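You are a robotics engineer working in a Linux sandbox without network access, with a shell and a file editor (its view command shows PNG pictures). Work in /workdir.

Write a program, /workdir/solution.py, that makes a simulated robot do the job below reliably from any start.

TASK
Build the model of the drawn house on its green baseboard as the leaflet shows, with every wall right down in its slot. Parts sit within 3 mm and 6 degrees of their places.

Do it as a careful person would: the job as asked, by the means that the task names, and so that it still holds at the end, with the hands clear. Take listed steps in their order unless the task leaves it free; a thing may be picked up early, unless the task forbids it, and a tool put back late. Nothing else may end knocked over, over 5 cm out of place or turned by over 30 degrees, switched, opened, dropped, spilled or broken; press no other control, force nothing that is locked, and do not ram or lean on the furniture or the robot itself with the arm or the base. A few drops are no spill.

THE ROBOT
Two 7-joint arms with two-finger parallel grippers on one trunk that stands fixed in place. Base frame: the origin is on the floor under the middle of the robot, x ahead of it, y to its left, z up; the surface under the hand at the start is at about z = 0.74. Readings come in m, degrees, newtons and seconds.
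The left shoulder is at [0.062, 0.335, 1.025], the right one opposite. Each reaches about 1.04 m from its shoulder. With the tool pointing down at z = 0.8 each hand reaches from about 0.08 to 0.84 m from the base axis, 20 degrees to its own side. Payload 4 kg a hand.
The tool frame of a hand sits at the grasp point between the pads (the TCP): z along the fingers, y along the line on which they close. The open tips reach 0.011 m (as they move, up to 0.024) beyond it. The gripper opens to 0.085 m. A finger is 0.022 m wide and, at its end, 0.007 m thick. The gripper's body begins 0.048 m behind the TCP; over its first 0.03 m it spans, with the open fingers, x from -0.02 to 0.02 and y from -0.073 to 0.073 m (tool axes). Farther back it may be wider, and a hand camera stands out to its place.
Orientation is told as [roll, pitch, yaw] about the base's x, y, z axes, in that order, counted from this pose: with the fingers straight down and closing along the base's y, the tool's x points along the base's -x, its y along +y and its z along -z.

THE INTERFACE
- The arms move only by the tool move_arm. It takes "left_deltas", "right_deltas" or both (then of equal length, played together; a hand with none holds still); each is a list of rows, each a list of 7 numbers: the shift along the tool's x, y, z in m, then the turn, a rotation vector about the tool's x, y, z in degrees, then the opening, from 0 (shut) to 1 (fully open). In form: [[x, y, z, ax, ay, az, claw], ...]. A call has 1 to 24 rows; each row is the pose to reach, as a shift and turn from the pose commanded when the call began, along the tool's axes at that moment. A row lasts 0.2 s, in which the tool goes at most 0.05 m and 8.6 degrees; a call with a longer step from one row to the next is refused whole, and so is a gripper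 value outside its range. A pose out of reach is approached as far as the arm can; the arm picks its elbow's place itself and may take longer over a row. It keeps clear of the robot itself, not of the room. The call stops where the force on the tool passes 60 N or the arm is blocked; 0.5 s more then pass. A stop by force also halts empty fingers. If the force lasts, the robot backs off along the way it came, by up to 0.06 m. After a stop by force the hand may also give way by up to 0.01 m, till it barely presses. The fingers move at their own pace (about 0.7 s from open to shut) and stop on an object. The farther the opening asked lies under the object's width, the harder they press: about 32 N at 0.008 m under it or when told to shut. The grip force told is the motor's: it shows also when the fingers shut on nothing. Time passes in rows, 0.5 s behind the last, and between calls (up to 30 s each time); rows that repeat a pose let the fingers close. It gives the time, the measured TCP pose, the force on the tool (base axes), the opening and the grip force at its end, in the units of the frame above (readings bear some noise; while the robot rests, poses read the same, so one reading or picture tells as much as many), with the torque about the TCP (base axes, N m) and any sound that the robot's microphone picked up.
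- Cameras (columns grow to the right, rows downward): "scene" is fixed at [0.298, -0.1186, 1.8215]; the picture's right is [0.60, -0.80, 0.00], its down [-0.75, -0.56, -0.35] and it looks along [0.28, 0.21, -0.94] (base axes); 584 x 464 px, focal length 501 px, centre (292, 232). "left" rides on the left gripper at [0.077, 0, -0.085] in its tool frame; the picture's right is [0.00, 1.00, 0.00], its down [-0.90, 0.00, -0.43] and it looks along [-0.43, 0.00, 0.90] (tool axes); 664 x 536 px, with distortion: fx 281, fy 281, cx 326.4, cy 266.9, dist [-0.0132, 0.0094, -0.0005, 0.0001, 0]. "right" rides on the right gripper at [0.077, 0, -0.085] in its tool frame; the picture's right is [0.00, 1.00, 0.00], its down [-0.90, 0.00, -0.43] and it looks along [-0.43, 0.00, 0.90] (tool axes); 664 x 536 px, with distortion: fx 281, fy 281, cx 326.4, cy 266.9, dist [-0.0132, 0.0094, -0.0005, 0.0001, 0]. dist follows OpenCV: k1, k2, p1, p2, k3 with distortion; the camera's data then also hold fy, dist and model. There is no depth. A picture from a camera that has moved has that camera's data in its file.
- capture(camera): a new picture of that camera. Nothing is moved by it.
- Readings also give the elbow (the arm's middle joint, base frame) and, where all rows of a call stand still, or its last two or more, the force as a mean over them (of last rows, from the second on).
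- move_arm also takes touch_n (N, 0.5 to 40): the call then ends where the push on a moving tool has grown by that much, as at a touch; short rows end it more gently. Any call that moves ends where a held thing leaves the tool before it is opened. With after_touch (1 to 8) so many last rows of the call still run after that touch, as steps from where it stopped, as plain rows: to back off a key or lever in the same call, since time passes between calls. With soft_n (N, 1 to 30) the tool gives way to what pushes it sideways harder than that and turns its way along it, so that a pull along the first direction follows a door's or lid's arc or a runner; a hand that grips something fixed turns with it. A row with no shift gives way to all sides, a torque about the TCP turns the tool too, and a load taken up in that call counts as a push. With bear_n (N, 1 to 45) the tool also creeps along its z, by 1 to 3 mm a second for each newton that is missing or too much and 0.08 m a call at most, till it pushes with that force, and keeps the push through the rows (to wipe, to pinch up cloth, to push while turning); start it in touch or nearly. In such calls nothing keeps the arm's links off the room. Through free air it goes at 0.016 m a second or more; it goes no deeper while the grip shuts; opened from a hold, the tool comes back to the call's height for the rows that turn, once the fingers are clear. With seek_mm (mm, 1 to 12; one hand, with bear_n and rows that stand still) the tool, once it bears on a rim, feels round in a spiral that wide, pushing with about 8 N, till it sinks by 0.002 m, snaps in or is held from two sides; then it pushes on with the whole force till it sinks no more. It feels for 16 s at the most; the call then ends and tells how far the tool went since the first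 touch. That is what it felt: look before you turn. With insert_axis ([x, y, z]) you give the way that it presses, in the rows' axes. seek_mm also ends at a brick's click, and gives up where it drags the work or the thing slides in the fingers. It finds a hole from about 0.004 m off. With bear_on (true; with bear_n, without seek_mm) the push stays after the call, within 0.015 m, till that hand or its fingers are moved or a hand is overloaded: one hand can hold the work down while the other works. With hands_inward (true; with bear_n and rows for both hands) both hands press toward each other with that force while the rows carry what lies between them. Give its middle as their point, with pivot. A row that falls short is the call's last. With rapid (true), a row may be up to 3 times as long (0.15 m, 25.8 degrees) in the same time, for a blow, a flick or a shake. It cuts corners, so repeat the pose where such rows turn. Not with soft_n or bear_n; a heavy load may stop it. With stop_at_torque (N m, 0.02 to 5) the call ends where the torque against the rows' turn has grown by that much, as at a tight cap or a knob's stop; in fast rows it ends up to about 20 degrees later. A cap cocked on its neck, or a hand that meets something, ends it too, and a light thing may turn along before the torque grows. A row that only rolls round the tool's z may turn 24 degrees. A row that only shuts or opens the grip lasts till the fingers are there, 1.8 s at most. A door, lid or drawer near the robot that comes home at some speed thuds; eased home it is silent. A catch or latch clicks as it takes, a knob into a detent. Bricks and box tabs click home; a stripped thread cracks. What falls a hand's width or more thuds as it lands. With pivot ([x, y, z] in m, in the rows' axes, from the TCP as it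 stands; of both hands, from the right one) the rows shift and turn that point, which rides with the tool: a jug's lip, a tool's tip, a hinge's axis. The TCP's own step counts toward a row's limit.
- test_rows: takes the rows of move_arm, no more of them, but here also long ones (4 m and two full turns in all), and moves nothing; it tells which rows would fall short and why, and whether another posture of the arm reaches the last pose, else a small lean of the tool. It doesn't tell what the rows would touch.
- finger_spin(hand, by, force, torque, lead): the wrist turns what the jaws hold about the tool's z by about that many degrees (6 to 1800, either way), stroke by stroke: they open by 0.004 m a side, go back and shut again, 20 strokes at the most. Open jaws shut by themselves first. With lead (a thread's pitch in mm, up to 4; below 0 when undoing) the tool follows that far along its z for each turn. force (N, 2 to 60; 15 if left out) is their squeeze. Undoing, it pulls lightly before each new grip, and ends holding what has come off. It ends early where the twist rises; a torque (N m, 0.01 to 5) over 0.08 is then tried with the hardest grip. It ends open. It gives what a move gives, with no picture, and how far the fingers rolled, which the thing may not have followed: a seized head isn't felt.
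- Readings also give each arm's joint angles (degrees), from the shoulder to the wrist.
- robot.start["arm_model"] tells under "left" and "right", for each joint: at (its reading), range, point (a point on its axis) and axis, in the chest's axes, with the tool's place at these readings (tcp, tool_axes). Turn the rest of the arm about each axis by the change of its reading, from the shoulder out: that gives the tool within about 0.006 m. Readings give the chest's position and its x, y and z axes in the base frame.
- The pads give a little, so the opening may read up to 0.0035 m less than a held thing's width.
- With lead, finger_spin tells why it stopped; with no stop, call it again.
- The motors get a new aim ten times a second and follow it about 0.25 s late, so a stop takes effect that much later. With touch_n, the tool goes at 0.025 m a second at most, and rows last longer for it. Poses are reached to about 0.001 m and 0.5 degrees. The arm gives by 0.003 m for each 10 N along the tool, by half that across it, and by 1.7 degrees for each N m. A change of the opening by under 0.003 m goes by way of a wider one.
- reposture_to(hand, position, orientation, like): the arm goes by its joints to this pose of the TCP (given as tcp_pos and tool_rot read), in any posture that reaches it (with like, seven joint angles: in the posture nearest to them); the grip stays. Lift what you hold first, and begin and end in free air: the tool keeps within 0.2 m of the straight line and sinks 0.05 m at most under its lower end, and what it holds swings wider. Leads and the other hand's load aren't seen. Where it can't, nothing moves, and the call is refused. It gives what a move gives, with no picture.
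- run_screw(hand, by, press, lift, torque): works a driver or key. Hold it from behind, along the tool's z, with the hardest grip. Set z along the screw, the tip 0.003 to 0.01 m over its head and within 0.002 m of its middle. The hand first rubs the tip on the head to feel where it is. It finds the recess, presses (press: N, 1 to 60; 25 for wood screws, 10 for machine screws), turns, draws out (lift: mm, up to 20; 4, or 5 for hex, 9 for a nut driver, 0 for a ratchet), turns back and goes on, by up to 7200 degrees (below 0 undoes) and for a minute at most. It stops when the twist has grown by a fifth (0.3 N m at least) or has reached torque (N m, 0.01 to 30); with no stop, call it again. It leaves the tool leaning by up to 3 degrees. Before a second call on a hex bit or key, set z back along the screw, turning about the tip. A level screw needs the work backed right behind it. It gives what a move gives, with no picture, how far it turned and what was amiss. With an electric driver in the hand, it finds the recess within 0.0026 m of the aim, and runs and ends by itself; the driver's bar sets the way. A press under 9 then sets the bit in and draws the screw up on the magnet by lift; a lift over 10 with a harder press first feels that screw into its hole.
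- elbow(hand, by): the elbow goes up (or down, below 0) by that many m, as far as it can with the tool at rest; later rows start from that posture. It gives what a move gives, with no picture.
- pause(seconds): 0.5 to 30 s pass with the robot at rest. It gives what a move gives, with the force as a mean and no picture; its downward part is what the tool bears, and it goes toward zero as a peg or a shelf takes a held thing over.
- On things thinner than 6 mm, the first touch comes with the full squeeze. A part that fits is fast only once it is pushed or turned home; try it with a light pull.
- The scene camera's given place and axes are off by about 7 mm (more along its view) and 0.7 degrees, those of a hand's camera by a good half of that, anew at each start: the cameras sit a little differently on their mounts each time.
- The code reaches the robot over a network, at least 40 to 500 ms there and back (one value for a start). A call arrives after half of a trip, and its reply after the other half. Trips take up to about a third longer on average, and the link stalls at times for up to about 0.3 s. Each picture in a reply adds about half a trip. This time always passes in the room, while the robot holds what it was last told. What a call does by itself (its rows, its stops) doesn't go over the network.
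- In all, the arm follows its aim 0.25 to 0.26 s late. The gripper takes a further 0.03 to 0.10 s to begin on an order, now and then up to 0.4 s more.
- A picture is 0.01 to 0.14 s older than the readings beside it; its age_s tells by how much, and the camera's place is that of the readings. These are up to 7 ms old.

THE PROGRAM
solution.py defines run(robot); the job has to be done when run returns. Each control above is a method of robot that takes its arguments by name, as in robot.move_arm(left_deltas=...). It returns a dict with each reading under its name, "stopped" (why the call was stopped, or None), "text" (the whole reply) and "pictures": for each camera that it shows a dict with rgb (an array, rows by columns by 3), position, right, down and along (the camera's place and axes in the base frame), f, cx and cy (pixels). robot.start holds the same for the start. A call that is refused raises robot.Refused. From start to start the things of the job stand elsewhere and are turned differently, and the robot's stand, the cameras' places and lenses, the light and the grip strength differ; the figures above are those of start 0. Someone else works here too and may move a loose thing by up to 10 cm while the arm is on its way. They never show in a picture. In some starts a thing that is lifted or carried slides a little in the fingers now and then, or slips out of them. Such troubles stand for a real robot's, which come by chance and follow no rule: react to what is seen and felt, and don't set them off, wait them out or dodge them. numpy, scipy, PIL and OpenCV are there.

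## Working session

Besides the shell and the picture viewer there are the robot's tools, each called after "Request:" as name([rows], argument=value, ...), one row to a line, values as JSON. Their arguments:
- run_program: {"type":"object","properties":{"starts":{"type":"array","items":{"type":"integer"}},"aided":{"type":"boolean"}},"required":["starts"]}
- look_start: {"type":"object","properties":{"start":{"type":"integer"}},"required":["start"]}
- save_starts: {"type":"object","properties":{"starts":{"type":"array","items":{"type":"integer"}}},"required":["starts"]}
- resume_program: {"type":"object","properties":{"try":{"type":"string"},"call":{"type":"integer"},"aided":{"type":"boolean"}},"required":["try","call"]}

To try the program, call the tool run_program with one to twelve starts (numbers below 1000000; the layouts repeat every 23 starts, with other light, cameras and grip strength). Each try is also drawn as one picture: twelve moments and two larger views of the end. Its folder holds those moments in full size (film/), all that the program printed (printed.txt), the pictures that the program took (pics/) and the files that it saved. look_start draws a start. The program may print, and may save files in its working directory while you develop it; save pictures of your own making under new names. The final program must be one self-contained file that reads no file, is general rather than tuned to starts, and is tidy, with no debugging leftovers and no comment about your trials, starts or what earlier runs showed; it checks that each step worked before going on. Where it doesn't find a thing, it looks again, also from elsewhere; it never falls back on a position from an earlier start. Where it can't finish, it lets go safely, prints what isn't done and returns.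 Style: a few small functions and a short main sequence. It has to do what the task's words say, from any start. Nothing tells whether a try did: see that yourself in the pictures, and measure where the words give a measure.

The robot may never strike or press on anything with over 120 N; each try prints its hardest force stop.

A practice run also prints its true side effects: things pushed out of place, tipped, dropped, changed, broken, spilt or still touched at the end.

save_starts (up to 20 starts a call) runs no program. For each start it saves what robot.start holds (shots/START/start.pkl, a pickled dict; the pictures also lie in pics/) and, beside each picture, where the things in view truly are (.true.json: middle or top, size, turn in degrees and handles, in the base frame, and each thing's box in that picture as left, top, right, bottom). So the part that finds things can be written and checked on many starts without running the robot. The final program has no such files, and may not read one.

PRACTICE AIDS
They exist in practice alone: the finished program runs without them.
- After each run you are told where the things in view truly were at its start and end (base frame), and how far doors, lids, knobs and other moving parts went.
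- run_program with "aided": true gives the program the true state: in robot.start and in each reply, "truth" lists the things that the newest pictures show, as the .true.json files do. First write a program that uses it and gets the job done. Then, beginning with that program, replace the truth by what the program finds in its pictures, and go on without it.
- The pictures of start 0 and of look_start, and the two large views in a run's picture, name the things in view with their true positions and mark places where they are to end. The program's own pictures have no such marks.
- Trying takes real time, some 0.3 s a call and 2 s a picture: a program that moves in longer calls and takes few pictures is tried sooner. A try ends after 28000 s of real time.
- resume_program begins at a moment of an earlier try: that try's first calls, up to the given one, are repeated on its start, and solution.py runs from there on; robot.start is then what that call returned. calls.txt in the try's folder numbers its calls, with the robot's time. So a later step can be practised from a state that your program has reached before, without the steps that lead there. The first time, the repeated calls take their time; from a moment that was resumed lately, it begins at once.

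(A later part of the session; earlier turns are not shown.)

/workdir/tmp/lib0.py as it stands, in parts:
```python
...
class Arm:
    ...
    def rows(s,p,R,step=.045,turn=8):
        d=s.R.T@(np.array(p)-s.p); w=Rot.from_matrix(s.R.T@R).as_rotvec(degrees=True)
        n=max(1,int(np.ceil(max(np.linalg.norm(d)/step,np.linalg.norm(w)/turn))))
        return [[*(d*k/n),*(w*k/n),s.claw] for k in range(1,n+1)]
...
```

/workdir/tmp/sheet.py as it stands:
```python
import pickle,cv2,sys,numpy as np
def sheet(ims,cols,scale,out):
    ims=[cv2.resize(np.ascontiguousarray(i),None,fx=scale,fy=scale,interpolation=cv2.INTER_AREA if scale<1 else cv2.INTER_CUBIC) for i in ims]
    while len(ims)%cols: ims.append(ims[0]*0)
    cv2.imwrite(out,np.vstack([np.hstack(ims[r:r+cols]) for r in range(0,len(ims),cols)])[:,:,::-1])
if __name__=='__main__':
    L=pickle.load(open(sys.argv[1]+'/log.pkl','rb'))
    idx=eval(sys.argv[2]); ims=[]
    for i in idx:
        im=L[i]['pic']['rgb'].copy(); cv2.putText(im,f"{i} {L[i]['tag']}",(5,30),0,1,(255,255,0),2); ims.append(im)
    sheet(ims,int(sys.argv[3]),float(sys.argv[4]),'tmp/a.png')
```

View /workdir/tmp/a.png

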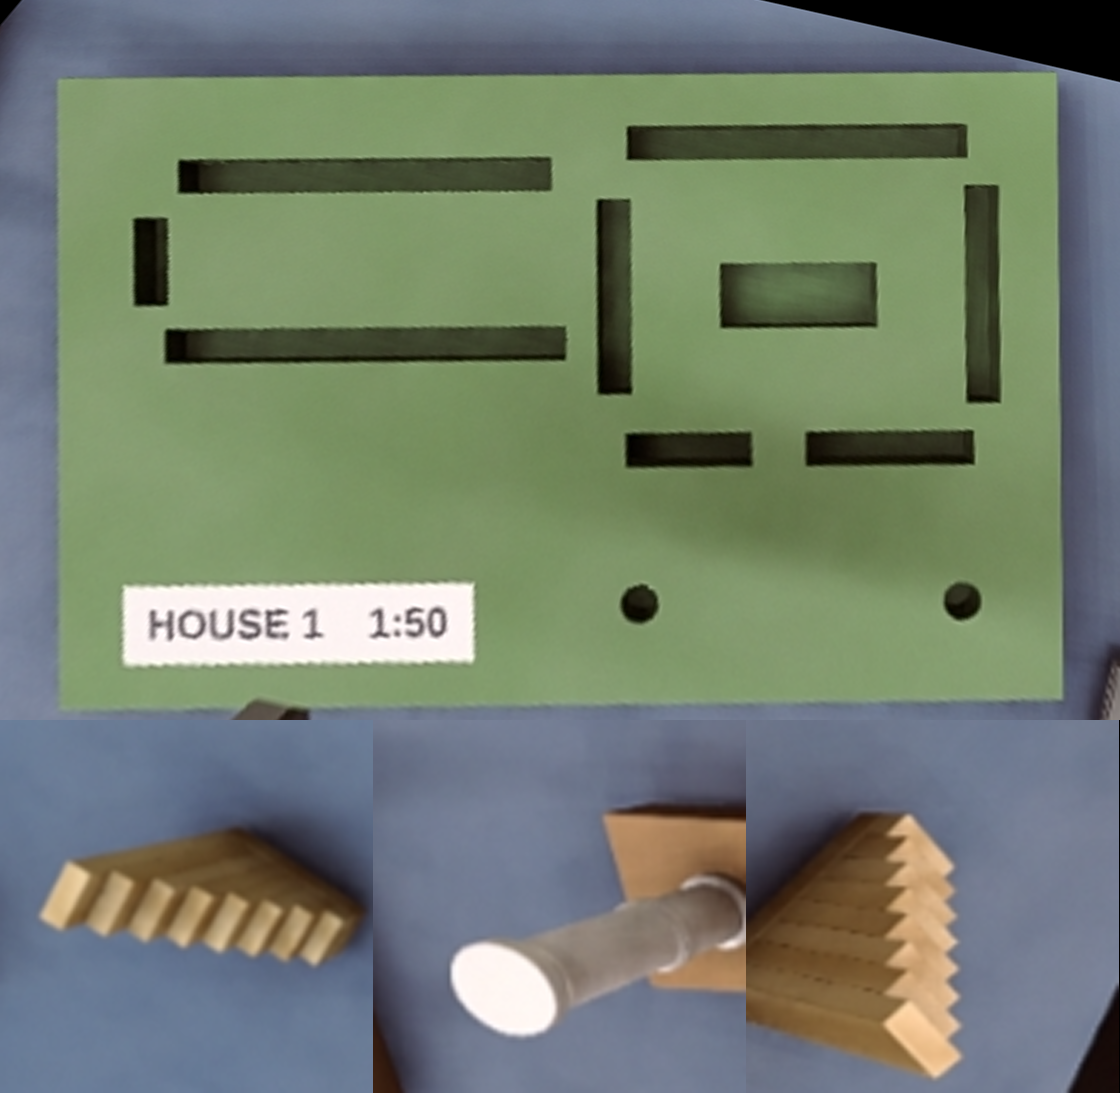

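```bash
cd /workdir; mkdir -p src; cat > tmp/eng.py <<'E'
import numpy as np, cv2, pickle
from scipy.spatial.transform import Rotation as Rot
np.set_printoptions(suppress=True,precision=2,linewidth=200)
X,Y,Z=np.eye(3)
def pose(x=0.,y=0.,z=0.,yaw=0.,pitch=0.,roll=0.):
    T=np.eye(4); T[:3,:3]=Rot.from_euler('xyz',[roll,pitch,yaw],degrees=True).as_matrix(); T[:3,3]=x,y,z; return T
inv=np.linalg.inv
DOWN=pose(pitch=180)
def apply(T,p): return p@T[:3,:3].T+T[:3,3]
def unit(v): return v/(np.linalg.norm(v,axis=-1,keepdims=True)+1e-12)
class Shape:
    def __init__(s): s.rows=[]; s.boxes=[]
    def line(s,a,b,n1,n2,w1=99,w2=99,r=0):
        n=max(1,int(np.linalg.norm(b-a)/2.5371+.3))
        for k in range(n): s.rows.append([*(a+(b-a)*(k+1)/(n+1)),*unit(b-a),*n1,*n2,w1,w2,r])
    def box(s,x,y,l,w,z0,z1):
        c=np.array([x,y,(z0+z1)/2]); h=np.array([l,w,z1-z0])/2; s.boxes.append((c,h)); E=np.eye(3)
        for i in range(3):
            j,k=(i+1)%3,(i+2)%3
            for a in (-1,1):
                for b in (-1,1):
                    m=c+a*h[j]*E[j]+b*h[k]*E[k]; s.line(m-h[i]*E[i],m+h[i]*E[i],a*E[j],b*E[k],2*h[k],2*h[j])
        return s
    def mark(s,x,y,l,w,z):
        P=np.array([[x-l/2,y-w/2,z],[x+l/2,y-w/2,z],[x+l/2,y+w/2,z],[x-l/2,y+w/2,z]])
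        for a,b in zip(P,np.roll(P,-1,0)): s.line(a,b,Z,Z)
        return s
    def ring(s,x,y,d,z,h=None):
        for a in np.arange(0,6.28,.3927):
            n=np.array([np.cos(a),np.sin(a),0]); s.rows.append([*(np.array([x,y,z])+n*d/2),*np.cross(Z,n),*Z,*(n if h else Z),99,h or 99,0])
        return s
    def cyl(s,x,y,d,z0,z1,top=True):
        if top: s.ring(x,y,d,z1,z1-z0)
        s.boxes.append((np.array([x,y,(z0+z1)/2]),np.array([d*.35,d*.35,(z1-z0)/2])))
        for r in (-d/2,d/2): s.line(np.array([x,y,z0]),np.array([x,y,z1]),Z,-Z,r=r)
        return s
    def done(s):
        R=np.array(s.rows); s.p,s.t,s.n1,s.n2=R[:,:3],R[:,3:6],R[:,6:9],R[:,9:12]; s.w1,s.w2,s.r=R[:,12:].T
        s.real=~(s.inside(s.p+.2*(s.n1-s.n2))|s.inside(s.p+.2*(s.n2-s.n1)))|(s.n1==s.n2).all(1)|(s.r!=0)
        return s
    def inside(s,p): return np.any([(abs(p-c)<h).all(1) for c,h in s.boxes],0)
    def blocks(s,p,eye,grow=-.1):
        d=eye-p; d=np.where(abs(d)<1e-9,1e-9,d); out=np.zeros(len(p),bool)
        for c,h in s.boxes:
            a,b=(c-h-grow-p)/d,(c+h+grow-p)/d
            out|=np.maximum(np.minimum(a,b).max(1),0)<np.minimum(np.maximum(a,b).min(1),1)
        return out
    def points(s,eye): return s.p+s.r[:,None]*unit(np.cross(s.t,eye-s.p))
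class View:
    def __init__(s,l,src='cam'):
        p=l['pic']; s.side=l['side']; s.pic=p; s.rgb=cv2.GaussianBlur(p['rgb'].astype('f4'),(0,0),.7)
        s.rep=np.eye(4); s.rep[:3,:3]=Rot.from_matrix(np.c_[p['right'],p['down'],p['along']]).as_matrix(); s.rep[:3,3]=p['position']*1e3
        r=l['r']; a=r[s.side+'_tool_rot']; s.tool=pose(*np.array(r[s.side+'_tcp_pos'])*1e3,a[2],a[1],a[0])@DOWN
        if src=='tool': s.rep=s.tool@pose(76.9,0,-84.5,90,0,-25.5)
        s.cam=s.rep; s.k=np.zeros(5)
        s.mask=np.zeros(p['rgb'].shape[:2],'u1'); s.mask[6:-6,6:-6]=1
        cv2.fillPoly(s.mask,[np.array([[0,440],[80,370],[190,295],[270,295],[265,440],[400,440],[400,295],[480,295],[590,370],[664,440],[664,536],[0,536]])],0)
    def project(s,P):
        p=s.pic; x=apply(inv(s.cam),P); z=np.maximum(x[...,2],1); a,b=x[...,0]/z,x[...,1]/z
        k1,k2,p1,p2,_=p['dist']; r=a*a+b*b; g=1+(k1+s.k[3])*r+k2*r*r; f=p['f']+s.k[0]
        return np.stack([f*(a*g+2*p1*a*b+p2*(r+2*a*a))+p['cx']+s.k[1],(f+s.k[4])*(b*g+p1*(r+2*b*b)+2*p2*a*b)+p['cy']+s.k[2]],-1)
def hits(v,sh,T,reach,others=()):
    eye=apply(inv(T),v.cam[:3,3]); p=sh.points(eye); f1,f2=((eye-p)*sh.n1).sum(1)>0,((eye-p)*sh.n2).sum(1)>0
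    pr=lambda q:v.project(apply(T,q)); uv=pr(p); t=pr(p+sh.t*.1)-uv; tl=np.linalg.norm(t,axis=1)*10; t=unit(t); n=t[:,::-1]*[1,-1]
    ok=sh.real&(f1|f2|(sh.r!=0))&~sh.blocks(p,eye)&(tl>.25)
    for f,m,w in ((f1,sh.n2,sh.w1),(f2,sh.n1,sh.w2)):
        wd=abs(((pr(p-m*.1)-uv)*n).sum(1))*10*w; ok&=~(f&(wd>.5)&(wd<3.5)&(w!=99))
    for so,To in others: ok&=~so.blocks(apply(inv(To)@T,p),apply(inv(To),v.cam[:3,3]),1.5)
    ij=np.clip(uv,0,[663,535]).astype(int); ok&=v.mask[ij[:,1],ij[:,0]]>0
    idx=np.flatnonzero(ok)
    if not len(idx): return idx,np.zeros((0,2)),np.zeros((0,2)),np.zeros(0),uv[idx]
    uv,n,t=uv[idx],n[idx],t[idx]; st=np.arange(-reach-1,reach+1.01,.5)
    g=uv[:,None]+n[:,None]*st[:,None]
    prof=sum(cv2.remap(v.rgb,(g+t[:,None]*o).astype('f4'),None,cv2.INTER_CUBIC,borderMode=cv2.BORDER_REPLICATE) for o in (-1,0,1))/3
    sl=np.linalg.norm(prof[:,2:]-prof[:,:-2],axis=2); a,b,c=sl[:,:-2],sl[:,1:-1],sl[:,2:]; st=st[2:-2]
    sc=np.where((b>a)&(b>=c)&(b>4),np.sqrt(b)*np.exp(-(st/reach)**2),0); k=sc.argmax(1); i=np.arange(len(k)); a,b,c=a[i,k],b[i,k],c[i,k]
    d=st[k]+.25*(a-c)/np.minimum(a-2*b+c,-1e-6); good=sc[i,k]>0
    return idx[good],n[good],(uv+n*d[:,None])[good],np.minimum(b/15,1)[good],uv
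def solve(P,free,build,views,sched=(8,8,5,5,3,3,2,2),verbose=True,prior={}):
    """P: dict of params; build(P)-> [(shape,T)] and sets the views' cameras"""
    for reach in sched:
        objs=build(P); H=[]
        for vi,v in enumerate(views):
            for oi,(sh,T) in enumerate(objs):
                h=hits(v,sh,T,reach,[o for k,o in enumerate(objs) if k!=oi])
                if len(h[0])>5: H.append((vi,oi,h))
        def res(P):
            objs=build(P); out=[]
            for vi,oi,(idx,n,tg,w,_) in H:
                v=views[vi]; sh,T=objs[oi]; out.append(((v.project(apply(T,sh.points(apply(inv(T),v.cam[:3,3]))[idx]))-tg)*n).sum(1))
            return np.concatenate(out)
        r=res(P); w0=np.concatenate([h[2][3] for h in H]); J=np.stack([(res({**P,k:P[k]+1e-5})-r)/1e-5 for k in free],1); dx=np.zeros(len(free))
        lam=np.array([1/prior.get(k,30)**2 for k in free]); x0=np.array([P[k] if k in prior else 0 for k in free])
        for _ in range(8):
            e=r+J@dx; w=w0/(1+(e/(reach*.2))**2); dx=-np.linalg.solve((J.T*w)@J+np.diag(lam),(J.T*w)@r+lam*x0)
        for k,d in zip(free,dx): P[k]+=d
    build(P); e=r+J@dx
    if verbose: print('n',len(e),'med',np.median(abs(e)).round(3),'in.5',(abs(e)<.5).mean().round(2))
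    return P
def draw(v,objs,scale=1):
    im=cv2.resize(v.pic['rgb'],None,fx=scale,fy=scale,interpolation=cv2.INTER_CUBIC)
    for oi,(sh,T) in enumerate(objs):
        for u in hits(v,sh,T,2,[o for k,o in enumerate(objs) if k!=oi])[4]: cv2.circle(im,tuple((((u+.5)*scale-.5)*16).astype(int)),12,(255,0,0),-1,cv2.LINE_AA,4)
    return im
def show(P,pre): print(' '.join(f'{k[len(pre):]}={v:.2f}' for k,v in P.items() if k.startswith(pre)))
E
cat > tmp/ba1.py <<'E'
from eng import *
import sys
SL=dict(wb=(-50,56,97,8.8),wf=(-50,12,104,8.8),we=(-106,34,8.8,23),mb=(62,64,88,8.8),ml=(14,24,8.8,50.7),mr=(110,24,8.8,56.5),fl=(33.5,-16,32.7,8.8),fr=(85.5,-16,43.6,8.8),st=(62,24,40.8,16.8),lab=(-68,-60,91,20.5))
def board(P):
    s=Shape().box(0,0,260,164,0,18)
    for n in SL: s.mark(*[P[f'g.{n}{i}'] for i in range(4)],18+(P['g.labz'] if n=='lab' else 0))
    s.ring(P['g.h1'],P['g.hy'],P['g.hd'],18).ring(P['g.h2'],P['g.hy'],P['g.hd'],18)
    return s.done()
A=pickle.load(open('../runs/005_start4/log.pkl','rb'));B=pickle.load(open('../runs/006_start4/log.pkl','rb'))
def init():
    P={f'g.{n}{i}':float(v[i]) for n,v in SL.items() for i in range(4)}; P.update({'g.h1':20.,'g.h2':104.,'g.hy':-56.,'g.hd':9.6,'g.labz':0.,'b.x':618.,'b.y':-59.,'b.z':740.,'b.a':-77.})
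    for s in ('left','right'): P.update({f'{s}.{i}':0. for i in range(11)})
    return P
cache={}
def cached(f,P,pre):
    key=(f,tuple(v for k,v in P.items() if k.startswith(pre)))
    if key not in cache: cache[key]=f(P)
    return cache[key]
def setcams(P,views):
    for i,v in enumerate(views):
        v.cam=v.rep@pose(*[P[f'{v.side}.{k}'] for k in range(6)]); v.k=np.array([P[f'{v.side}.{k}'] for k in range(6,11)])*[1,1,1,.01,1]
        if f'v{i}.0' in P:
            D=pose(0,0,0,*[P[f'v{i}.{k}'] for k in range(3,6)]); v.cam[:3,:3]=D[:3,:3]@v.cam[:3,:3]; v.cam[:3,3]+=[P[f'v{i}.{k}'] for k in range(3)]
if __name__=='__main__':
  for side,L in (('left',A[:11]),('right',B[30:36])):
    for src in ('cam','tool'):
        views=[View(l,src) for l in L]; P=init()
        def build(P):
            setcams(P,views); return [(cached(board,P,'g.'),pose(P['b.x'],P['b.y'],P['b.z'],P['b.a']))]
        print(side,src)
        F=['b.x','b.y','b.a']+[f'{side}.{i}' for i in range(6)]
        solve(P,F,build,views,(20,14,10,8,5,3,2)); show(P,'b.');show(P,side)
        F+=['b.z']+[f'{side}.{i}' for i in range(6,11)]+[k for k in P if k.startswith('g.')]
        solve(P,F,build,views,(3,2,2)); show(P,'b.');show(P,side)
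        for i in range(len(views)):
            for k in range(6): P[f'v{i}.{k}']=0.
        V=[k for k in P if k[0]=='v']
        solve(P,F+V,build,views,(3,2,2),prior={k:(1 if int(k[-1])<3 else .1) for k in V}); show(P,'b.');show(P,side);show(P,'g.')
        D=np.array([P[k] for k in V]).reshape(-1,6); print('per view sd',D.std(0))
E
cd tmp; time python ba1.py
```

```text
left cam
n 9166 med 0.157 in.5 0.93
x=616.95 y=-58.39 z=740.00 a=-77.23
.0=-1.69 .1=-2.12 .2=-9.71 .3=0.72 .4=-0.03 .5=0.35 .6=0.00 .7=0.00 .8=0.00 .9=0.00 .10=0.00
n 9167 med 0.107 in.5 0.97
x=616.97 y=-58.44 z=739.59 a=-77.23
.0=-1.88 .1=-2.49 .2=-9.43 .3=0.72 .4=-0.07 .5=0.51 .6=0.09 .7=-0.45 .8=-1.08 .9=0.18 .10=0.04
n 9166 med 0.071 in.5 0.99
x=616.88 y=-58.40 z=739.45 a=-77.21
.0=-1.80 .1=-2.73 .2=-8.97 .3=0.69 .4=-0.04 .5=0.51 .6=-0.24 .7=-0.27 .8=-1.32 .9=0.08 .10=0.17
wb0=-50.50 wb1=56.15 wb2=96.82 wb3=8.81 wf0=-50.57 wf1=12.02 wf2=103.93 wf3=8.99 we0=-106.07 we1=34.05 we2=8.78 we3=22.89 mb0=62.01 mb1=64.08 mb2=88.91 mb3=8.95 ml0=13.96 ml1=24.00 ml2=8.95 ml3=50.94 mr0=110.01 mr1=24.03 mr2=8.91 mr3=56.94 fl0=33.20 fl1=-16.03 fl2=32.87 fl3=8.94 fr0=85.49 fr1=-16.03 fr2=43.87 fr3=8.95 st0=61.99 st1=24.03 st2=40.93 st3=16.94 lab0=-68.06 lab1=-60.04 lab2=90.24 lab3=20.19 h1=19.94 h2=103.99 hy=-56.03 hd=9.61 labz=0.31
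per view sd [0.12 0.18 0.12 0.01 0.02 0.02]
left tool
n 9164 med 0.212 in.5 0.8
x=617.46 y=-58.78 z=740.00 a=-77.34
.0=-1.63 .1=-2.23 .2=-9.66 .3=0.75 .4=-0.07 .5=0.33 .6=0.00 .7=0.00 .8=0.00 .9=0.00 .10=0.00
n 9164 med 0.131 in.5 0.91
x=617.48 y=-58.87 z=738.44 a=-77.35
.0=-1.85 .1=-3.23 .2=-8.66 .3=0.77 .4=-0.12 .5=0.43 .6=0.56 .7=-0.54 .8=-0.91 .9=0.00 .10=0.28
n 9168 med 0.07 in.5 0.99
x=617.50 y=-58.76 z=738.46 a=-77.30
.0=-1.68 .1=-3.90 .2=-7.68 .3=0.72 .4=-0.08 .5=0.57 .6=-0.58 .7=-0.26 .8=-2.32 .9=0.10 .10=0.54
wb0=-50.50 wb1=56.15 wb2=96.81 wb3=8.81 wf0=-50.57 wf1=12.03 wf2=103.93 wf3=8.99 we0=-106.06 we1=34.06 we2=8.78 we3=22.88 mb0=62.00 mb1=64.08 mb2=88.90 mb3=8.95 ml0=13.97 ml1=24.01 ml2=8.95 ml3=50.95 mr0=110.00 mr1=24.04 mr2=8.91 mr3=56.93 fl0=33.21 fl1=-16.02 fl2=32.88 fl3=8.94 fr0=85.50 fr1=-16.01 fr2=43.87 fr3=8.96 st0=61.99 st1=24.04 st2=40.93 st3=16.94 lab0=-68.06 lab1=-60.04 lab2=90.24 lab3=20.19 h1=19.95 h2=104.00 hy=-56.03 hd=9.62 labz=0.32
per view sd [0.22 0.21 0.31 0.04 0.03 0.03]
right cam
n 4622 med 0.148 in.5 0.92
x=618.20 y=-58.99 z=740.00 a=-77.37
.0=-4.91 .1=-1.23 .2=-4.80 .3=0.15 .4=-0.31 .5=0.14 .6=0.00 .7=0.00 .8=0.00 .9=0.00 .10=0.00
n 4626 med 0.118 in.5 0.96
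x=618.13 y=-59.13 z=739.76 a=-77.25
.0=-5.14 .1=-1.27 .2=-5.74 .3=0.05 .4=-0.31 .5=0.14 .6=1.42 .7=-0.50 .8=-0.03 .9=0.18 .10=-0.15
n 4621 med 0.074 in.5 0.99
x=618.02 y=-59.30 z=739.82 a=-77.13
.0=-5.24 .1=-1.41 .2=-4.95 .3=-0.06 .4=-0.26 .5=0.16 .6=0.20 .7=-0.62 .8=-0.36 .9=0.10 .10=-0.21
wb0=-50.58 wb1=56.16 wb2=96.47 wb3=8.60 wf0=-50.66 wf1=12.04 wf2=103.63 wf3=8.79 we0=-106.05 we1=34.06 we2=8.61 we3=22.52 mb0=61.88 mb1=64.10 mb2=88.69 mb3=8.75 ml0=13.80 ml1=24.05 ml2=8.73 ml3=50.61 mr0=109.90 mr1=24.07 mr2=8.69 mr3=56.73 fl0=33.01 fl1=-15.99 fl2=32.65 fl3=8.69 fr0=85.36 fr1=-15.98 fr2=43.62 fr3=8.70 st0=61.85 st1=24.04 st2=40.71 st3=16.80 lab0=-68.15 lab1=-59.97 lab2=90.22 lab3=20.39 h1=19.80 h2=103.83 hy=-55.98 hd=9.30 labz=0.50
per view sd [0.1  0.1  0.14 0.01 0.01 0.03]
right tool
n 4615 med 0.218 in.5 0.81
x=617.57 y=-58.76 z=740.00 a=-77.55
.0=-4.39 .1=-1.71 .2=-5.49 .3=0.21 .4=-0.44 .5=0.01 .6=0.00 .7=0.00 .8=0.00 .9=0.00 .10=0.00
n 4619 med 0.18 in.5 0.84
x=617.54 y=-58.94 z=739.96 a=-77.53
.0=-4.54 .1=-1.93 .2=-5.84 .3=0.21 .4=-0.42 .5=0.13 .6=0.61 .7=-0.11 .8=-0.96 .9=0.04 .10=0.10
n 4622 med 0.074 in.5 0.99
x=617.17 y=-58.97 z=739.93 a=-77.22
.0=-5.31 .1=-0.94 .2=-5.41 .3=0.00 .4=-0.27 .5=0.18 .6=0.30 .7=-0.67 .8=-0.25 .9=0.11 .10=-0.22
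wb0=-50.56 wb1=56.18 wb2=96.47 wb3=8.60 wf0=-50.65 wf1=12.06 wf2=103.63 wf3=8.79 we0=-106.03 we1=34.07 we2=8.60 we3=22.52 mb0=61.88 mb1=64.10 mb2=88.67 mb3=8.74 ml0=13.82 ml1=24.07 ml2=8.73 ml3=50.61 mr0=109.89 mr1=24.08 mr2=8.68 mr3=56.72 fl0=33.02 fl1=-15.97 fl2=32.65 fl3=8.69 fr0=85.37 fr1=-15.96 fr2=43.61 fr3=8.70 st0=61.86 st1=24.07 st2=40.70 st3=16.80 lab0=-68.14 lab1=-59.96 lab2=90.23 lab3=20.40 h1=19.80 h2=103.84 hy=-55.97 hd=9.30 labz=0.52
per view sd [0.18 0.21 0.3  0.04 0.02 0.03]
real	0m28.826s
user	0m30.429s
sys	0m1.422s
```

```bash
cd /workdir/tmp; cat > ba2.py <<'E'
from ba1 import *
from sheet import sheet
def roof(P): g=lambda k:P['roof_'+k]; return Shape().box(0,0,g('l'),g('w'),g('z0'),g('z1')).cyl(g('kx'),g('ky'),g('d'),g('z1'),g('z2')).done()
def wroof(P): g=lambda k:P['wroof_'+k]; return Shape().box(0,0,g('l'),g('w'),g('z0'),g('z1')).box(g('kx'),g('ky'),g('kl'),g('kw'),g('z1'),g('z2')).mark(g('kx'),g('ky'),g('ml'),g('mw'),g('z2')).done()
def storey(P): g=lambda k:P['storey_'+k]; return Shape().box(0,0,g('l'),g('w'),g('z0'),g('z1')).mark(g('kx'),g('ky'),g('kl'),g('kw'),g('z1')).done()
def wdeck(P): g=lambda k:P['wdeck_'+k]; return Shape().box(0,0,g('l'),g('w'),g('z0'),g('z1')).box(g('kx'),g('ky'),g('kl'),g('kw'),g('z1'),g('z2')).done()
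def deck(P):
    g=lambda k:P['deck_'+k]; s=Shape().box(0,0,g('l'),g('w'),g('z0'),g('z1')).box(g('kx'),g('ky'),g('kl'),g('kw'),g('z1'),g('z2'))
    for n in 'bflr': s.mark(*[g(f's{n}{i}') for i in range(4)],g('z1'))
    return s.done()
G=dict(roof=dict(l=112,w=96,z0=0,z1=6,kx=0,ky=0,d=20,z2=22),wroof=dict(l=116,w=60,z0=0,z1=6,kx=0,ky=0,kl=38,kw=16,z2=22,ml=34,mw=12),
 storey=dict(l=116,w=52,z0=0,z1=44,kx=0,ky=0,kl=60,kw=17),wdeck=dict(l=120,w=74,z0=0,z1=12,kx=6,ky=10,kl=58,kw=14,z2=28),
 deck=dict(l=116,w=140,z0=0,z1=16,kx=0,ky=22,kl=20,kw=20,z2=38))
for n,v in dict(b=(0,62,73,9),f=(0,-18,81,9),l=(-48,22,9,39),r=(48,22,9,45)).items():
    for i in range(4): G['deck'][f's{n}{i}']=v[i]
POS=dict(roof=(670.5,-489.2,-45.5),wroof=(548.2,-435.5,-88.3),storey=(462,-458,-75.7),wdeck=(690.5,-307.3,35),deck=(502.7,-287.4,-89.7))
P=init(); P.update({'b.x':618.15,'b.y':-59.1,'b.a':-77.25}); P.update({f'right.{i}':v for i,v in enumerate([-4.91,-1.23,-4.8,.15,-.31,.14])})
for n in G:
    P.update({f'{n}_{k}':float(v) for k,v in G[n].items()}); P.update({f'{n}.{i}':v for i,v in enumerate(POS[n])})
    if n!='deck': P[n+'.0']-=5
    else: P[n+'.1']+=5
views=[View(l) for l in B[:36]]
def build(P):
    setcams(P,views); return [(cached(globals()[n],P,n+'_'),pose(P[n+'.0'],P[n+'.1'],740,P[n+'.2'])) for n in G]+[(cached(board,P,'g.'),pose(P['b.x'],P['b.y'],740,P['b.a']))]
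F=[f'{n}.{i}' for n in G for i in range(3)]
solve(P,F,build,views,(10,8))
F+=[k for k in P if '_' in k]
solve(P,[f for f in F if 'z0' not in f],build,views,(8,6,4,4,3))
F+=[f'right.{i}' for i in range(6)]+['b.x','b.y','b.a']
solve(P,F,build,views,(3,2,2,2))
for n in G: print(n,end=': ');show(P,n)
show(P,'right')
objs=build(P)
sheet([draw(views[i],objs,1.4)[:520] for i in (3,9,18,27)],2,1,'a.png')
E
time python ba2.py
```

```text
n 36771 med 0.906 in.5 0.34
n 37230 med 0.347 in.5 0.66
n 36944 med 0.203 in.5 0.83
roof: _l=110.03 _w=94.04 _z0=0.86 _z1=10.81 _kx=-0.10 _ky=0.02 _d=23.97 _z2=28.18 .0=664.35 .1=-486.04 .2=-45.99
wroof: _l=112.06 _w=58.12 _z0=-1.73 _z1=11.93 _kx=1.12 _ky=0.02 _kl=33.84 _kw=11.53 _z2=26.22 _ml=33.86 _mw=11.51 .0=542.52 .1=-432.44 .2=-88.11
storey: _l=116.02 _w=52.03 _z0=1.31 _z1=39.96 _kx=-0.02 _ky=-0.02 _kl=56.88 _kw=14.84 .0=456.45 .1=-457.84 .2=-75.97
wdeck: _l=118.43 _w=73.87 _z0=1.05 _z1=16.93 _kx=6.73 _ky=9.05 _kl=56.22 _kw=14.08 _z2=31.80 .0=684.62 .1=-304.70 .2=34.55
deck: _l=116.03 _w=140.06 _z0=-3.52 _z1=16.95 _kx=0.01 _ky=21.96 _kl=19.77 _kw=23.81 _z2=38.96 _sb0=-0.02 _sb1=61.93 _sb2=72.58 _sb3=8.69 _sf0=0.02 _sf1=-18.03 _sf2=80.41 _sf3=8.74 _sl0=-48.00 _sl1=21.96 _sl2=8.48 _sl3=38.69 _sr0=48.01 _sr1=21.97 _sr2=8.56 _sr3=44.71 .0=505.24 .1=-281.44 .2=-89.31
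.0=-4.86 .1=-1.56 .2=-4.91 .3=0.00 .4=-0.29 .5=0.05 .6=0.00 .7=0.00 .8=0.00 .9=0.00 .10=0.00
real	0m31.966s
user	0m33.210s
sys	0m0.724s
```

View /workdir/tmp/a.png

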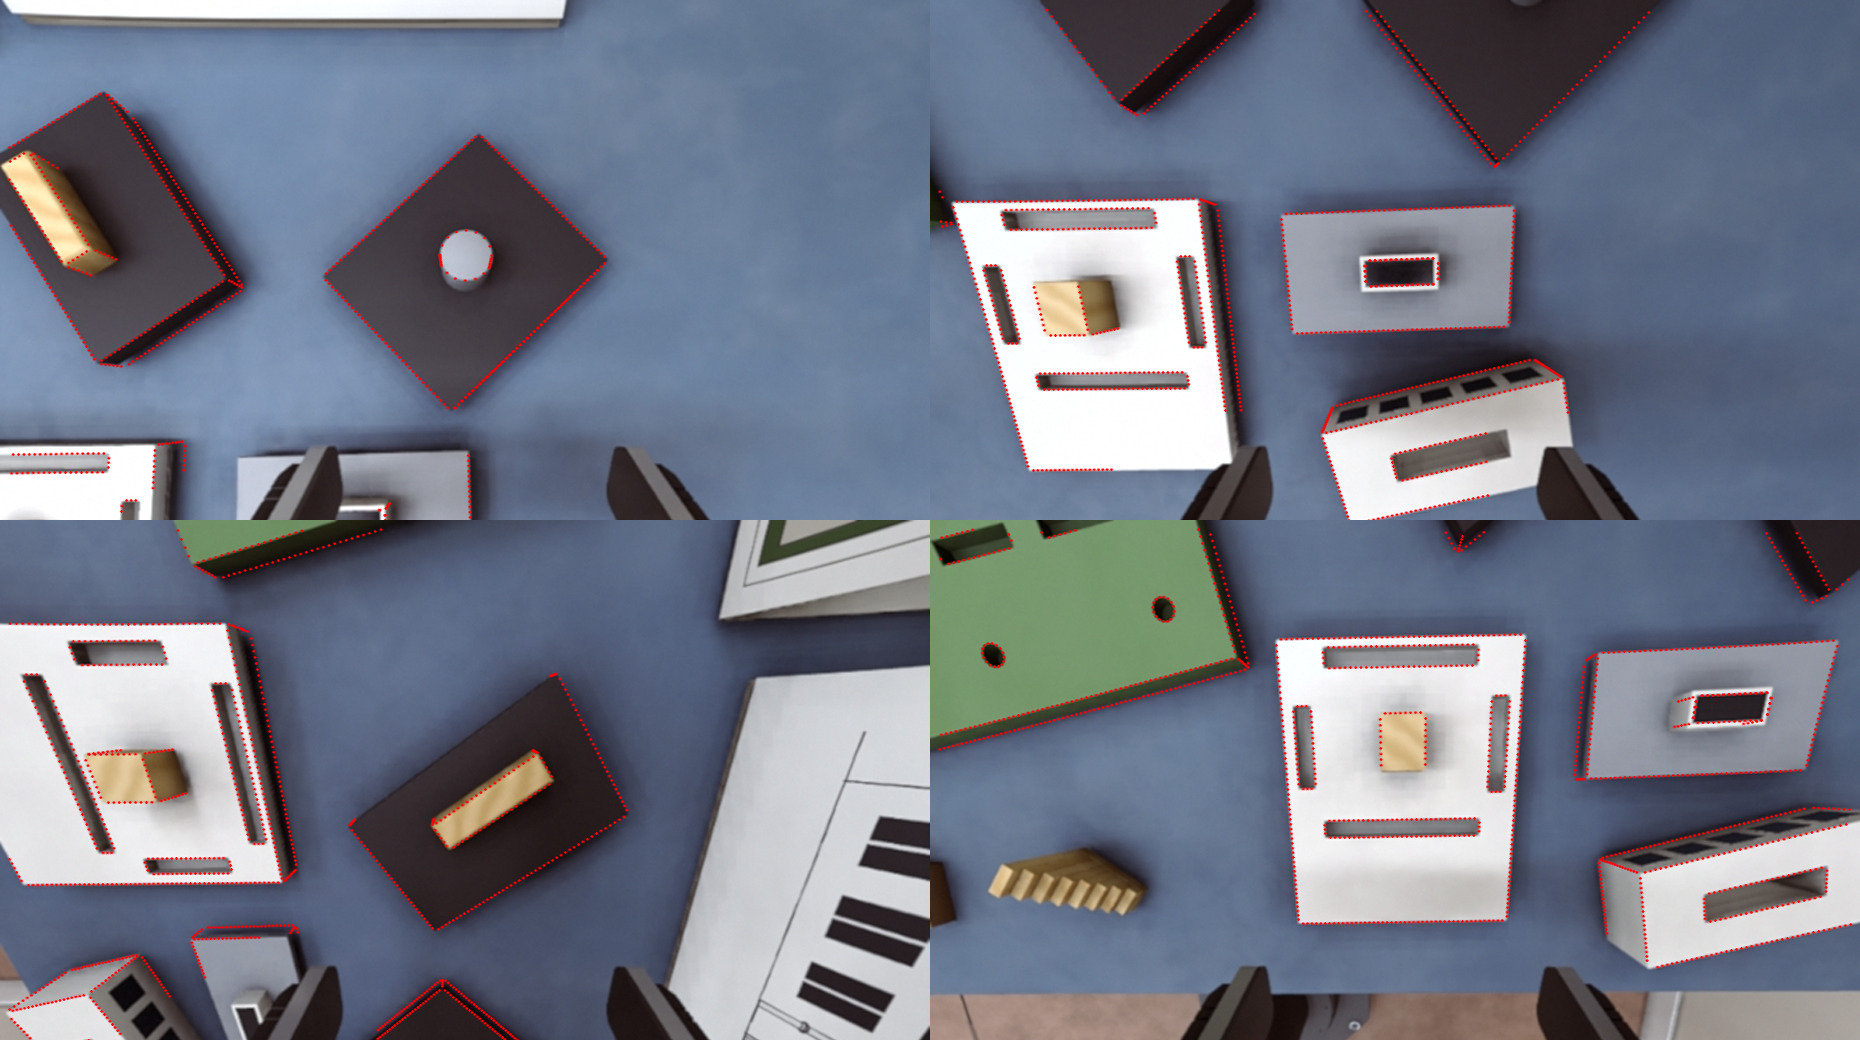

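```bash
cd /workdir/tmp; cat > ba3.py <<'E'
from ba1 import *
from sheet import sheet
W={'door':(57,61,61,25),'win':(46,61,61,-125),'tg':(70,61,61,-75),'sp':(70,61,61,125),'lp':(104,61,-61,-25),'we':(34,61,61,-25),'wb':(119,61,-61,25),'ww':(119,61,-61,-125),'su':(70,55,-61,125),'lu':(104,55,-61,75),'lg':(70,55,61,75),'lb':(104,55,-61,-75)}
def rack(P):
    g=lambda k:P['rack_'+k]; s=Shape().box(0,0,g('l'),g('w'),0,g('z'))
    for n in W: s.box(g(n+'x'),g(n+'y'),g(n+'l'),g('t'),g('z'),g(n+'h'))
    return s.done()
def cols(P):
    g=lambda k:P['cols_'+k]; s=Shape().box(0,0,g('l'),g('w'),0,g('z'))
    for x in (g('x1'),g('x2')): s.cyl(x,g('y'),g('d'),g('h')-3,g('h')).cyl(x,g('y'),g('ds'),g('z')+4,g('h')-5,False)
    return s.done()
def stairs(P):
    g=lambda k:P['stairs_'+k]; s=Shape()
    for i in range(8): s.box(g('l')*i/16,0,g('l')*(1-i/8),g('w'),0 if i==0 else g('h0')+g('dh')*(i-1),g('h0')+g('dh')*i)
    return s.done()
G=dict(rack=dict(l=220,w=290,z=16,t=8),cols=dict(l=80,w=32,z=16,x1=-25,x2=25,y=0,d=15,ds=12,h=68),stairs=dict(l=40,w=16,h0=10,dh=6))
for n,(l,h,x,y) in W.items(): G['rack'].update({n+'x':x+14,n+'y':y,n+'l':l,n+'h':h+7})
POS=dict(rack=(560.5+1.7,245.5+14,-97),cols=(452,29.5,-94),stairs=(457,-113,52))
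P=init(); P.update({'b.x':616.95,'b.y':-58.39,'b.a':-77.25}); P.update({f'left.{i}':v for i,v in enumerate([-1.69,-2.12,-9.71,.72,-.03,.35])})
for n in G:
    P.update({f'{n}_{k}':float(v) for k,v in G[n].items()}); P.update({f'{n}.{i}':v for i,v in enumerate(POS[n])})
views=[View(l) for l in A[:29]]
def build(P):
    setcams(P,views); return [(cached(globals()[n],P,n+'_'),pose(P[n+'.0'],P[n+'.1'],740,P[n+'.2'])) for n in G]+[(cached(board,P,'g.'),pose(P['b.x'],P['b.y'],740,P['b.a']))]
F=[f'{n}.{i}' for n in G for i in range(3)]
solve(P,F+['rack_l','rack_w','cols_l','cols_w'],build,views,(4,4))
F+=[k for k in P if '_' in k]+[f'left.{i}' for i in range(6)]+['b.x','b.y','b.a']
solve(P,F,build,views,(4,4,3,3,2,2))
for n in G: print(n,end=': ');show(P,n)
show(P,'left')
objs=build(P)
sheet([draw(views[i],objs,1.4)[:520] for i in (12,14,22,25)],2,1,'a.png')
E
time python ba3.py
```

```text
n 37167 med 0.243 in.5 0.74
n 36716 med 0.176 in.5 0.84
rack: _l=222.12 _w=286.06 _z=14.00 _t=7.93 _doorx=76.90 _doory=24.91 _doorl=56.89 _doorh=67.90 _winx=76.80 _winy=-125.09 _winl=46.06 _winh=67.84 _tgx=76.80 _tgy=-75.03 _tgl=69.59 _tgh=67.92 _spx=76.90 _spy=124.90 _spl=69.86 _sph=68.03 _lpx=-45.10 _lpy=-25.07 _lpl=103.83 _lph=67.88 _wex=76.86 _wey=-25.12 _wel=33.72 _weh=67.86 _wbx=-45.08 _wby=24.94 _wbl=118.64 _wbh=67.96 _wwx=-45.13 _wwy=-125.08 _wwl=118.77 _wwh=67.79 _sux=-45.13 _suy=124.82 _sul=69.72 _suh=62.19 _lux=-45.14 _luy=74.96 _lul=103.62 _luh=62.03 _lgx=76.80 _lgy=74.89 _lgl=69.61 _lgh=61.92 _lbx=-45.13 _lby=-75.02 _lbl=103.79 _lbh=61.90 .0=561.77 .1=261.86 .2=-97.05
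cols: _l=78.80 _w=35.86 _z=13.71 _x1=-25.60 _x2=24.40 _y=-0.11 _d=14.94 _ds=12.21 _h=67.71 .0=451.37 .1=29.32 .2=-93.93
stairs: _l=40.00 _w=15.83 _h0=13.49 _dh=5.50 .0=456.28 .1=-112.36 .2=52.32
.0=-1.64 .1=-2.14 .2=-9.45 .3=0.71 .4=-0.04 .5=0.35 .6=0.00 .7=0.00 .8=0.00 .9=0.00 .10=0.00
real	0m34.997s
user	0m35.722s
sys	0m1.208s
```

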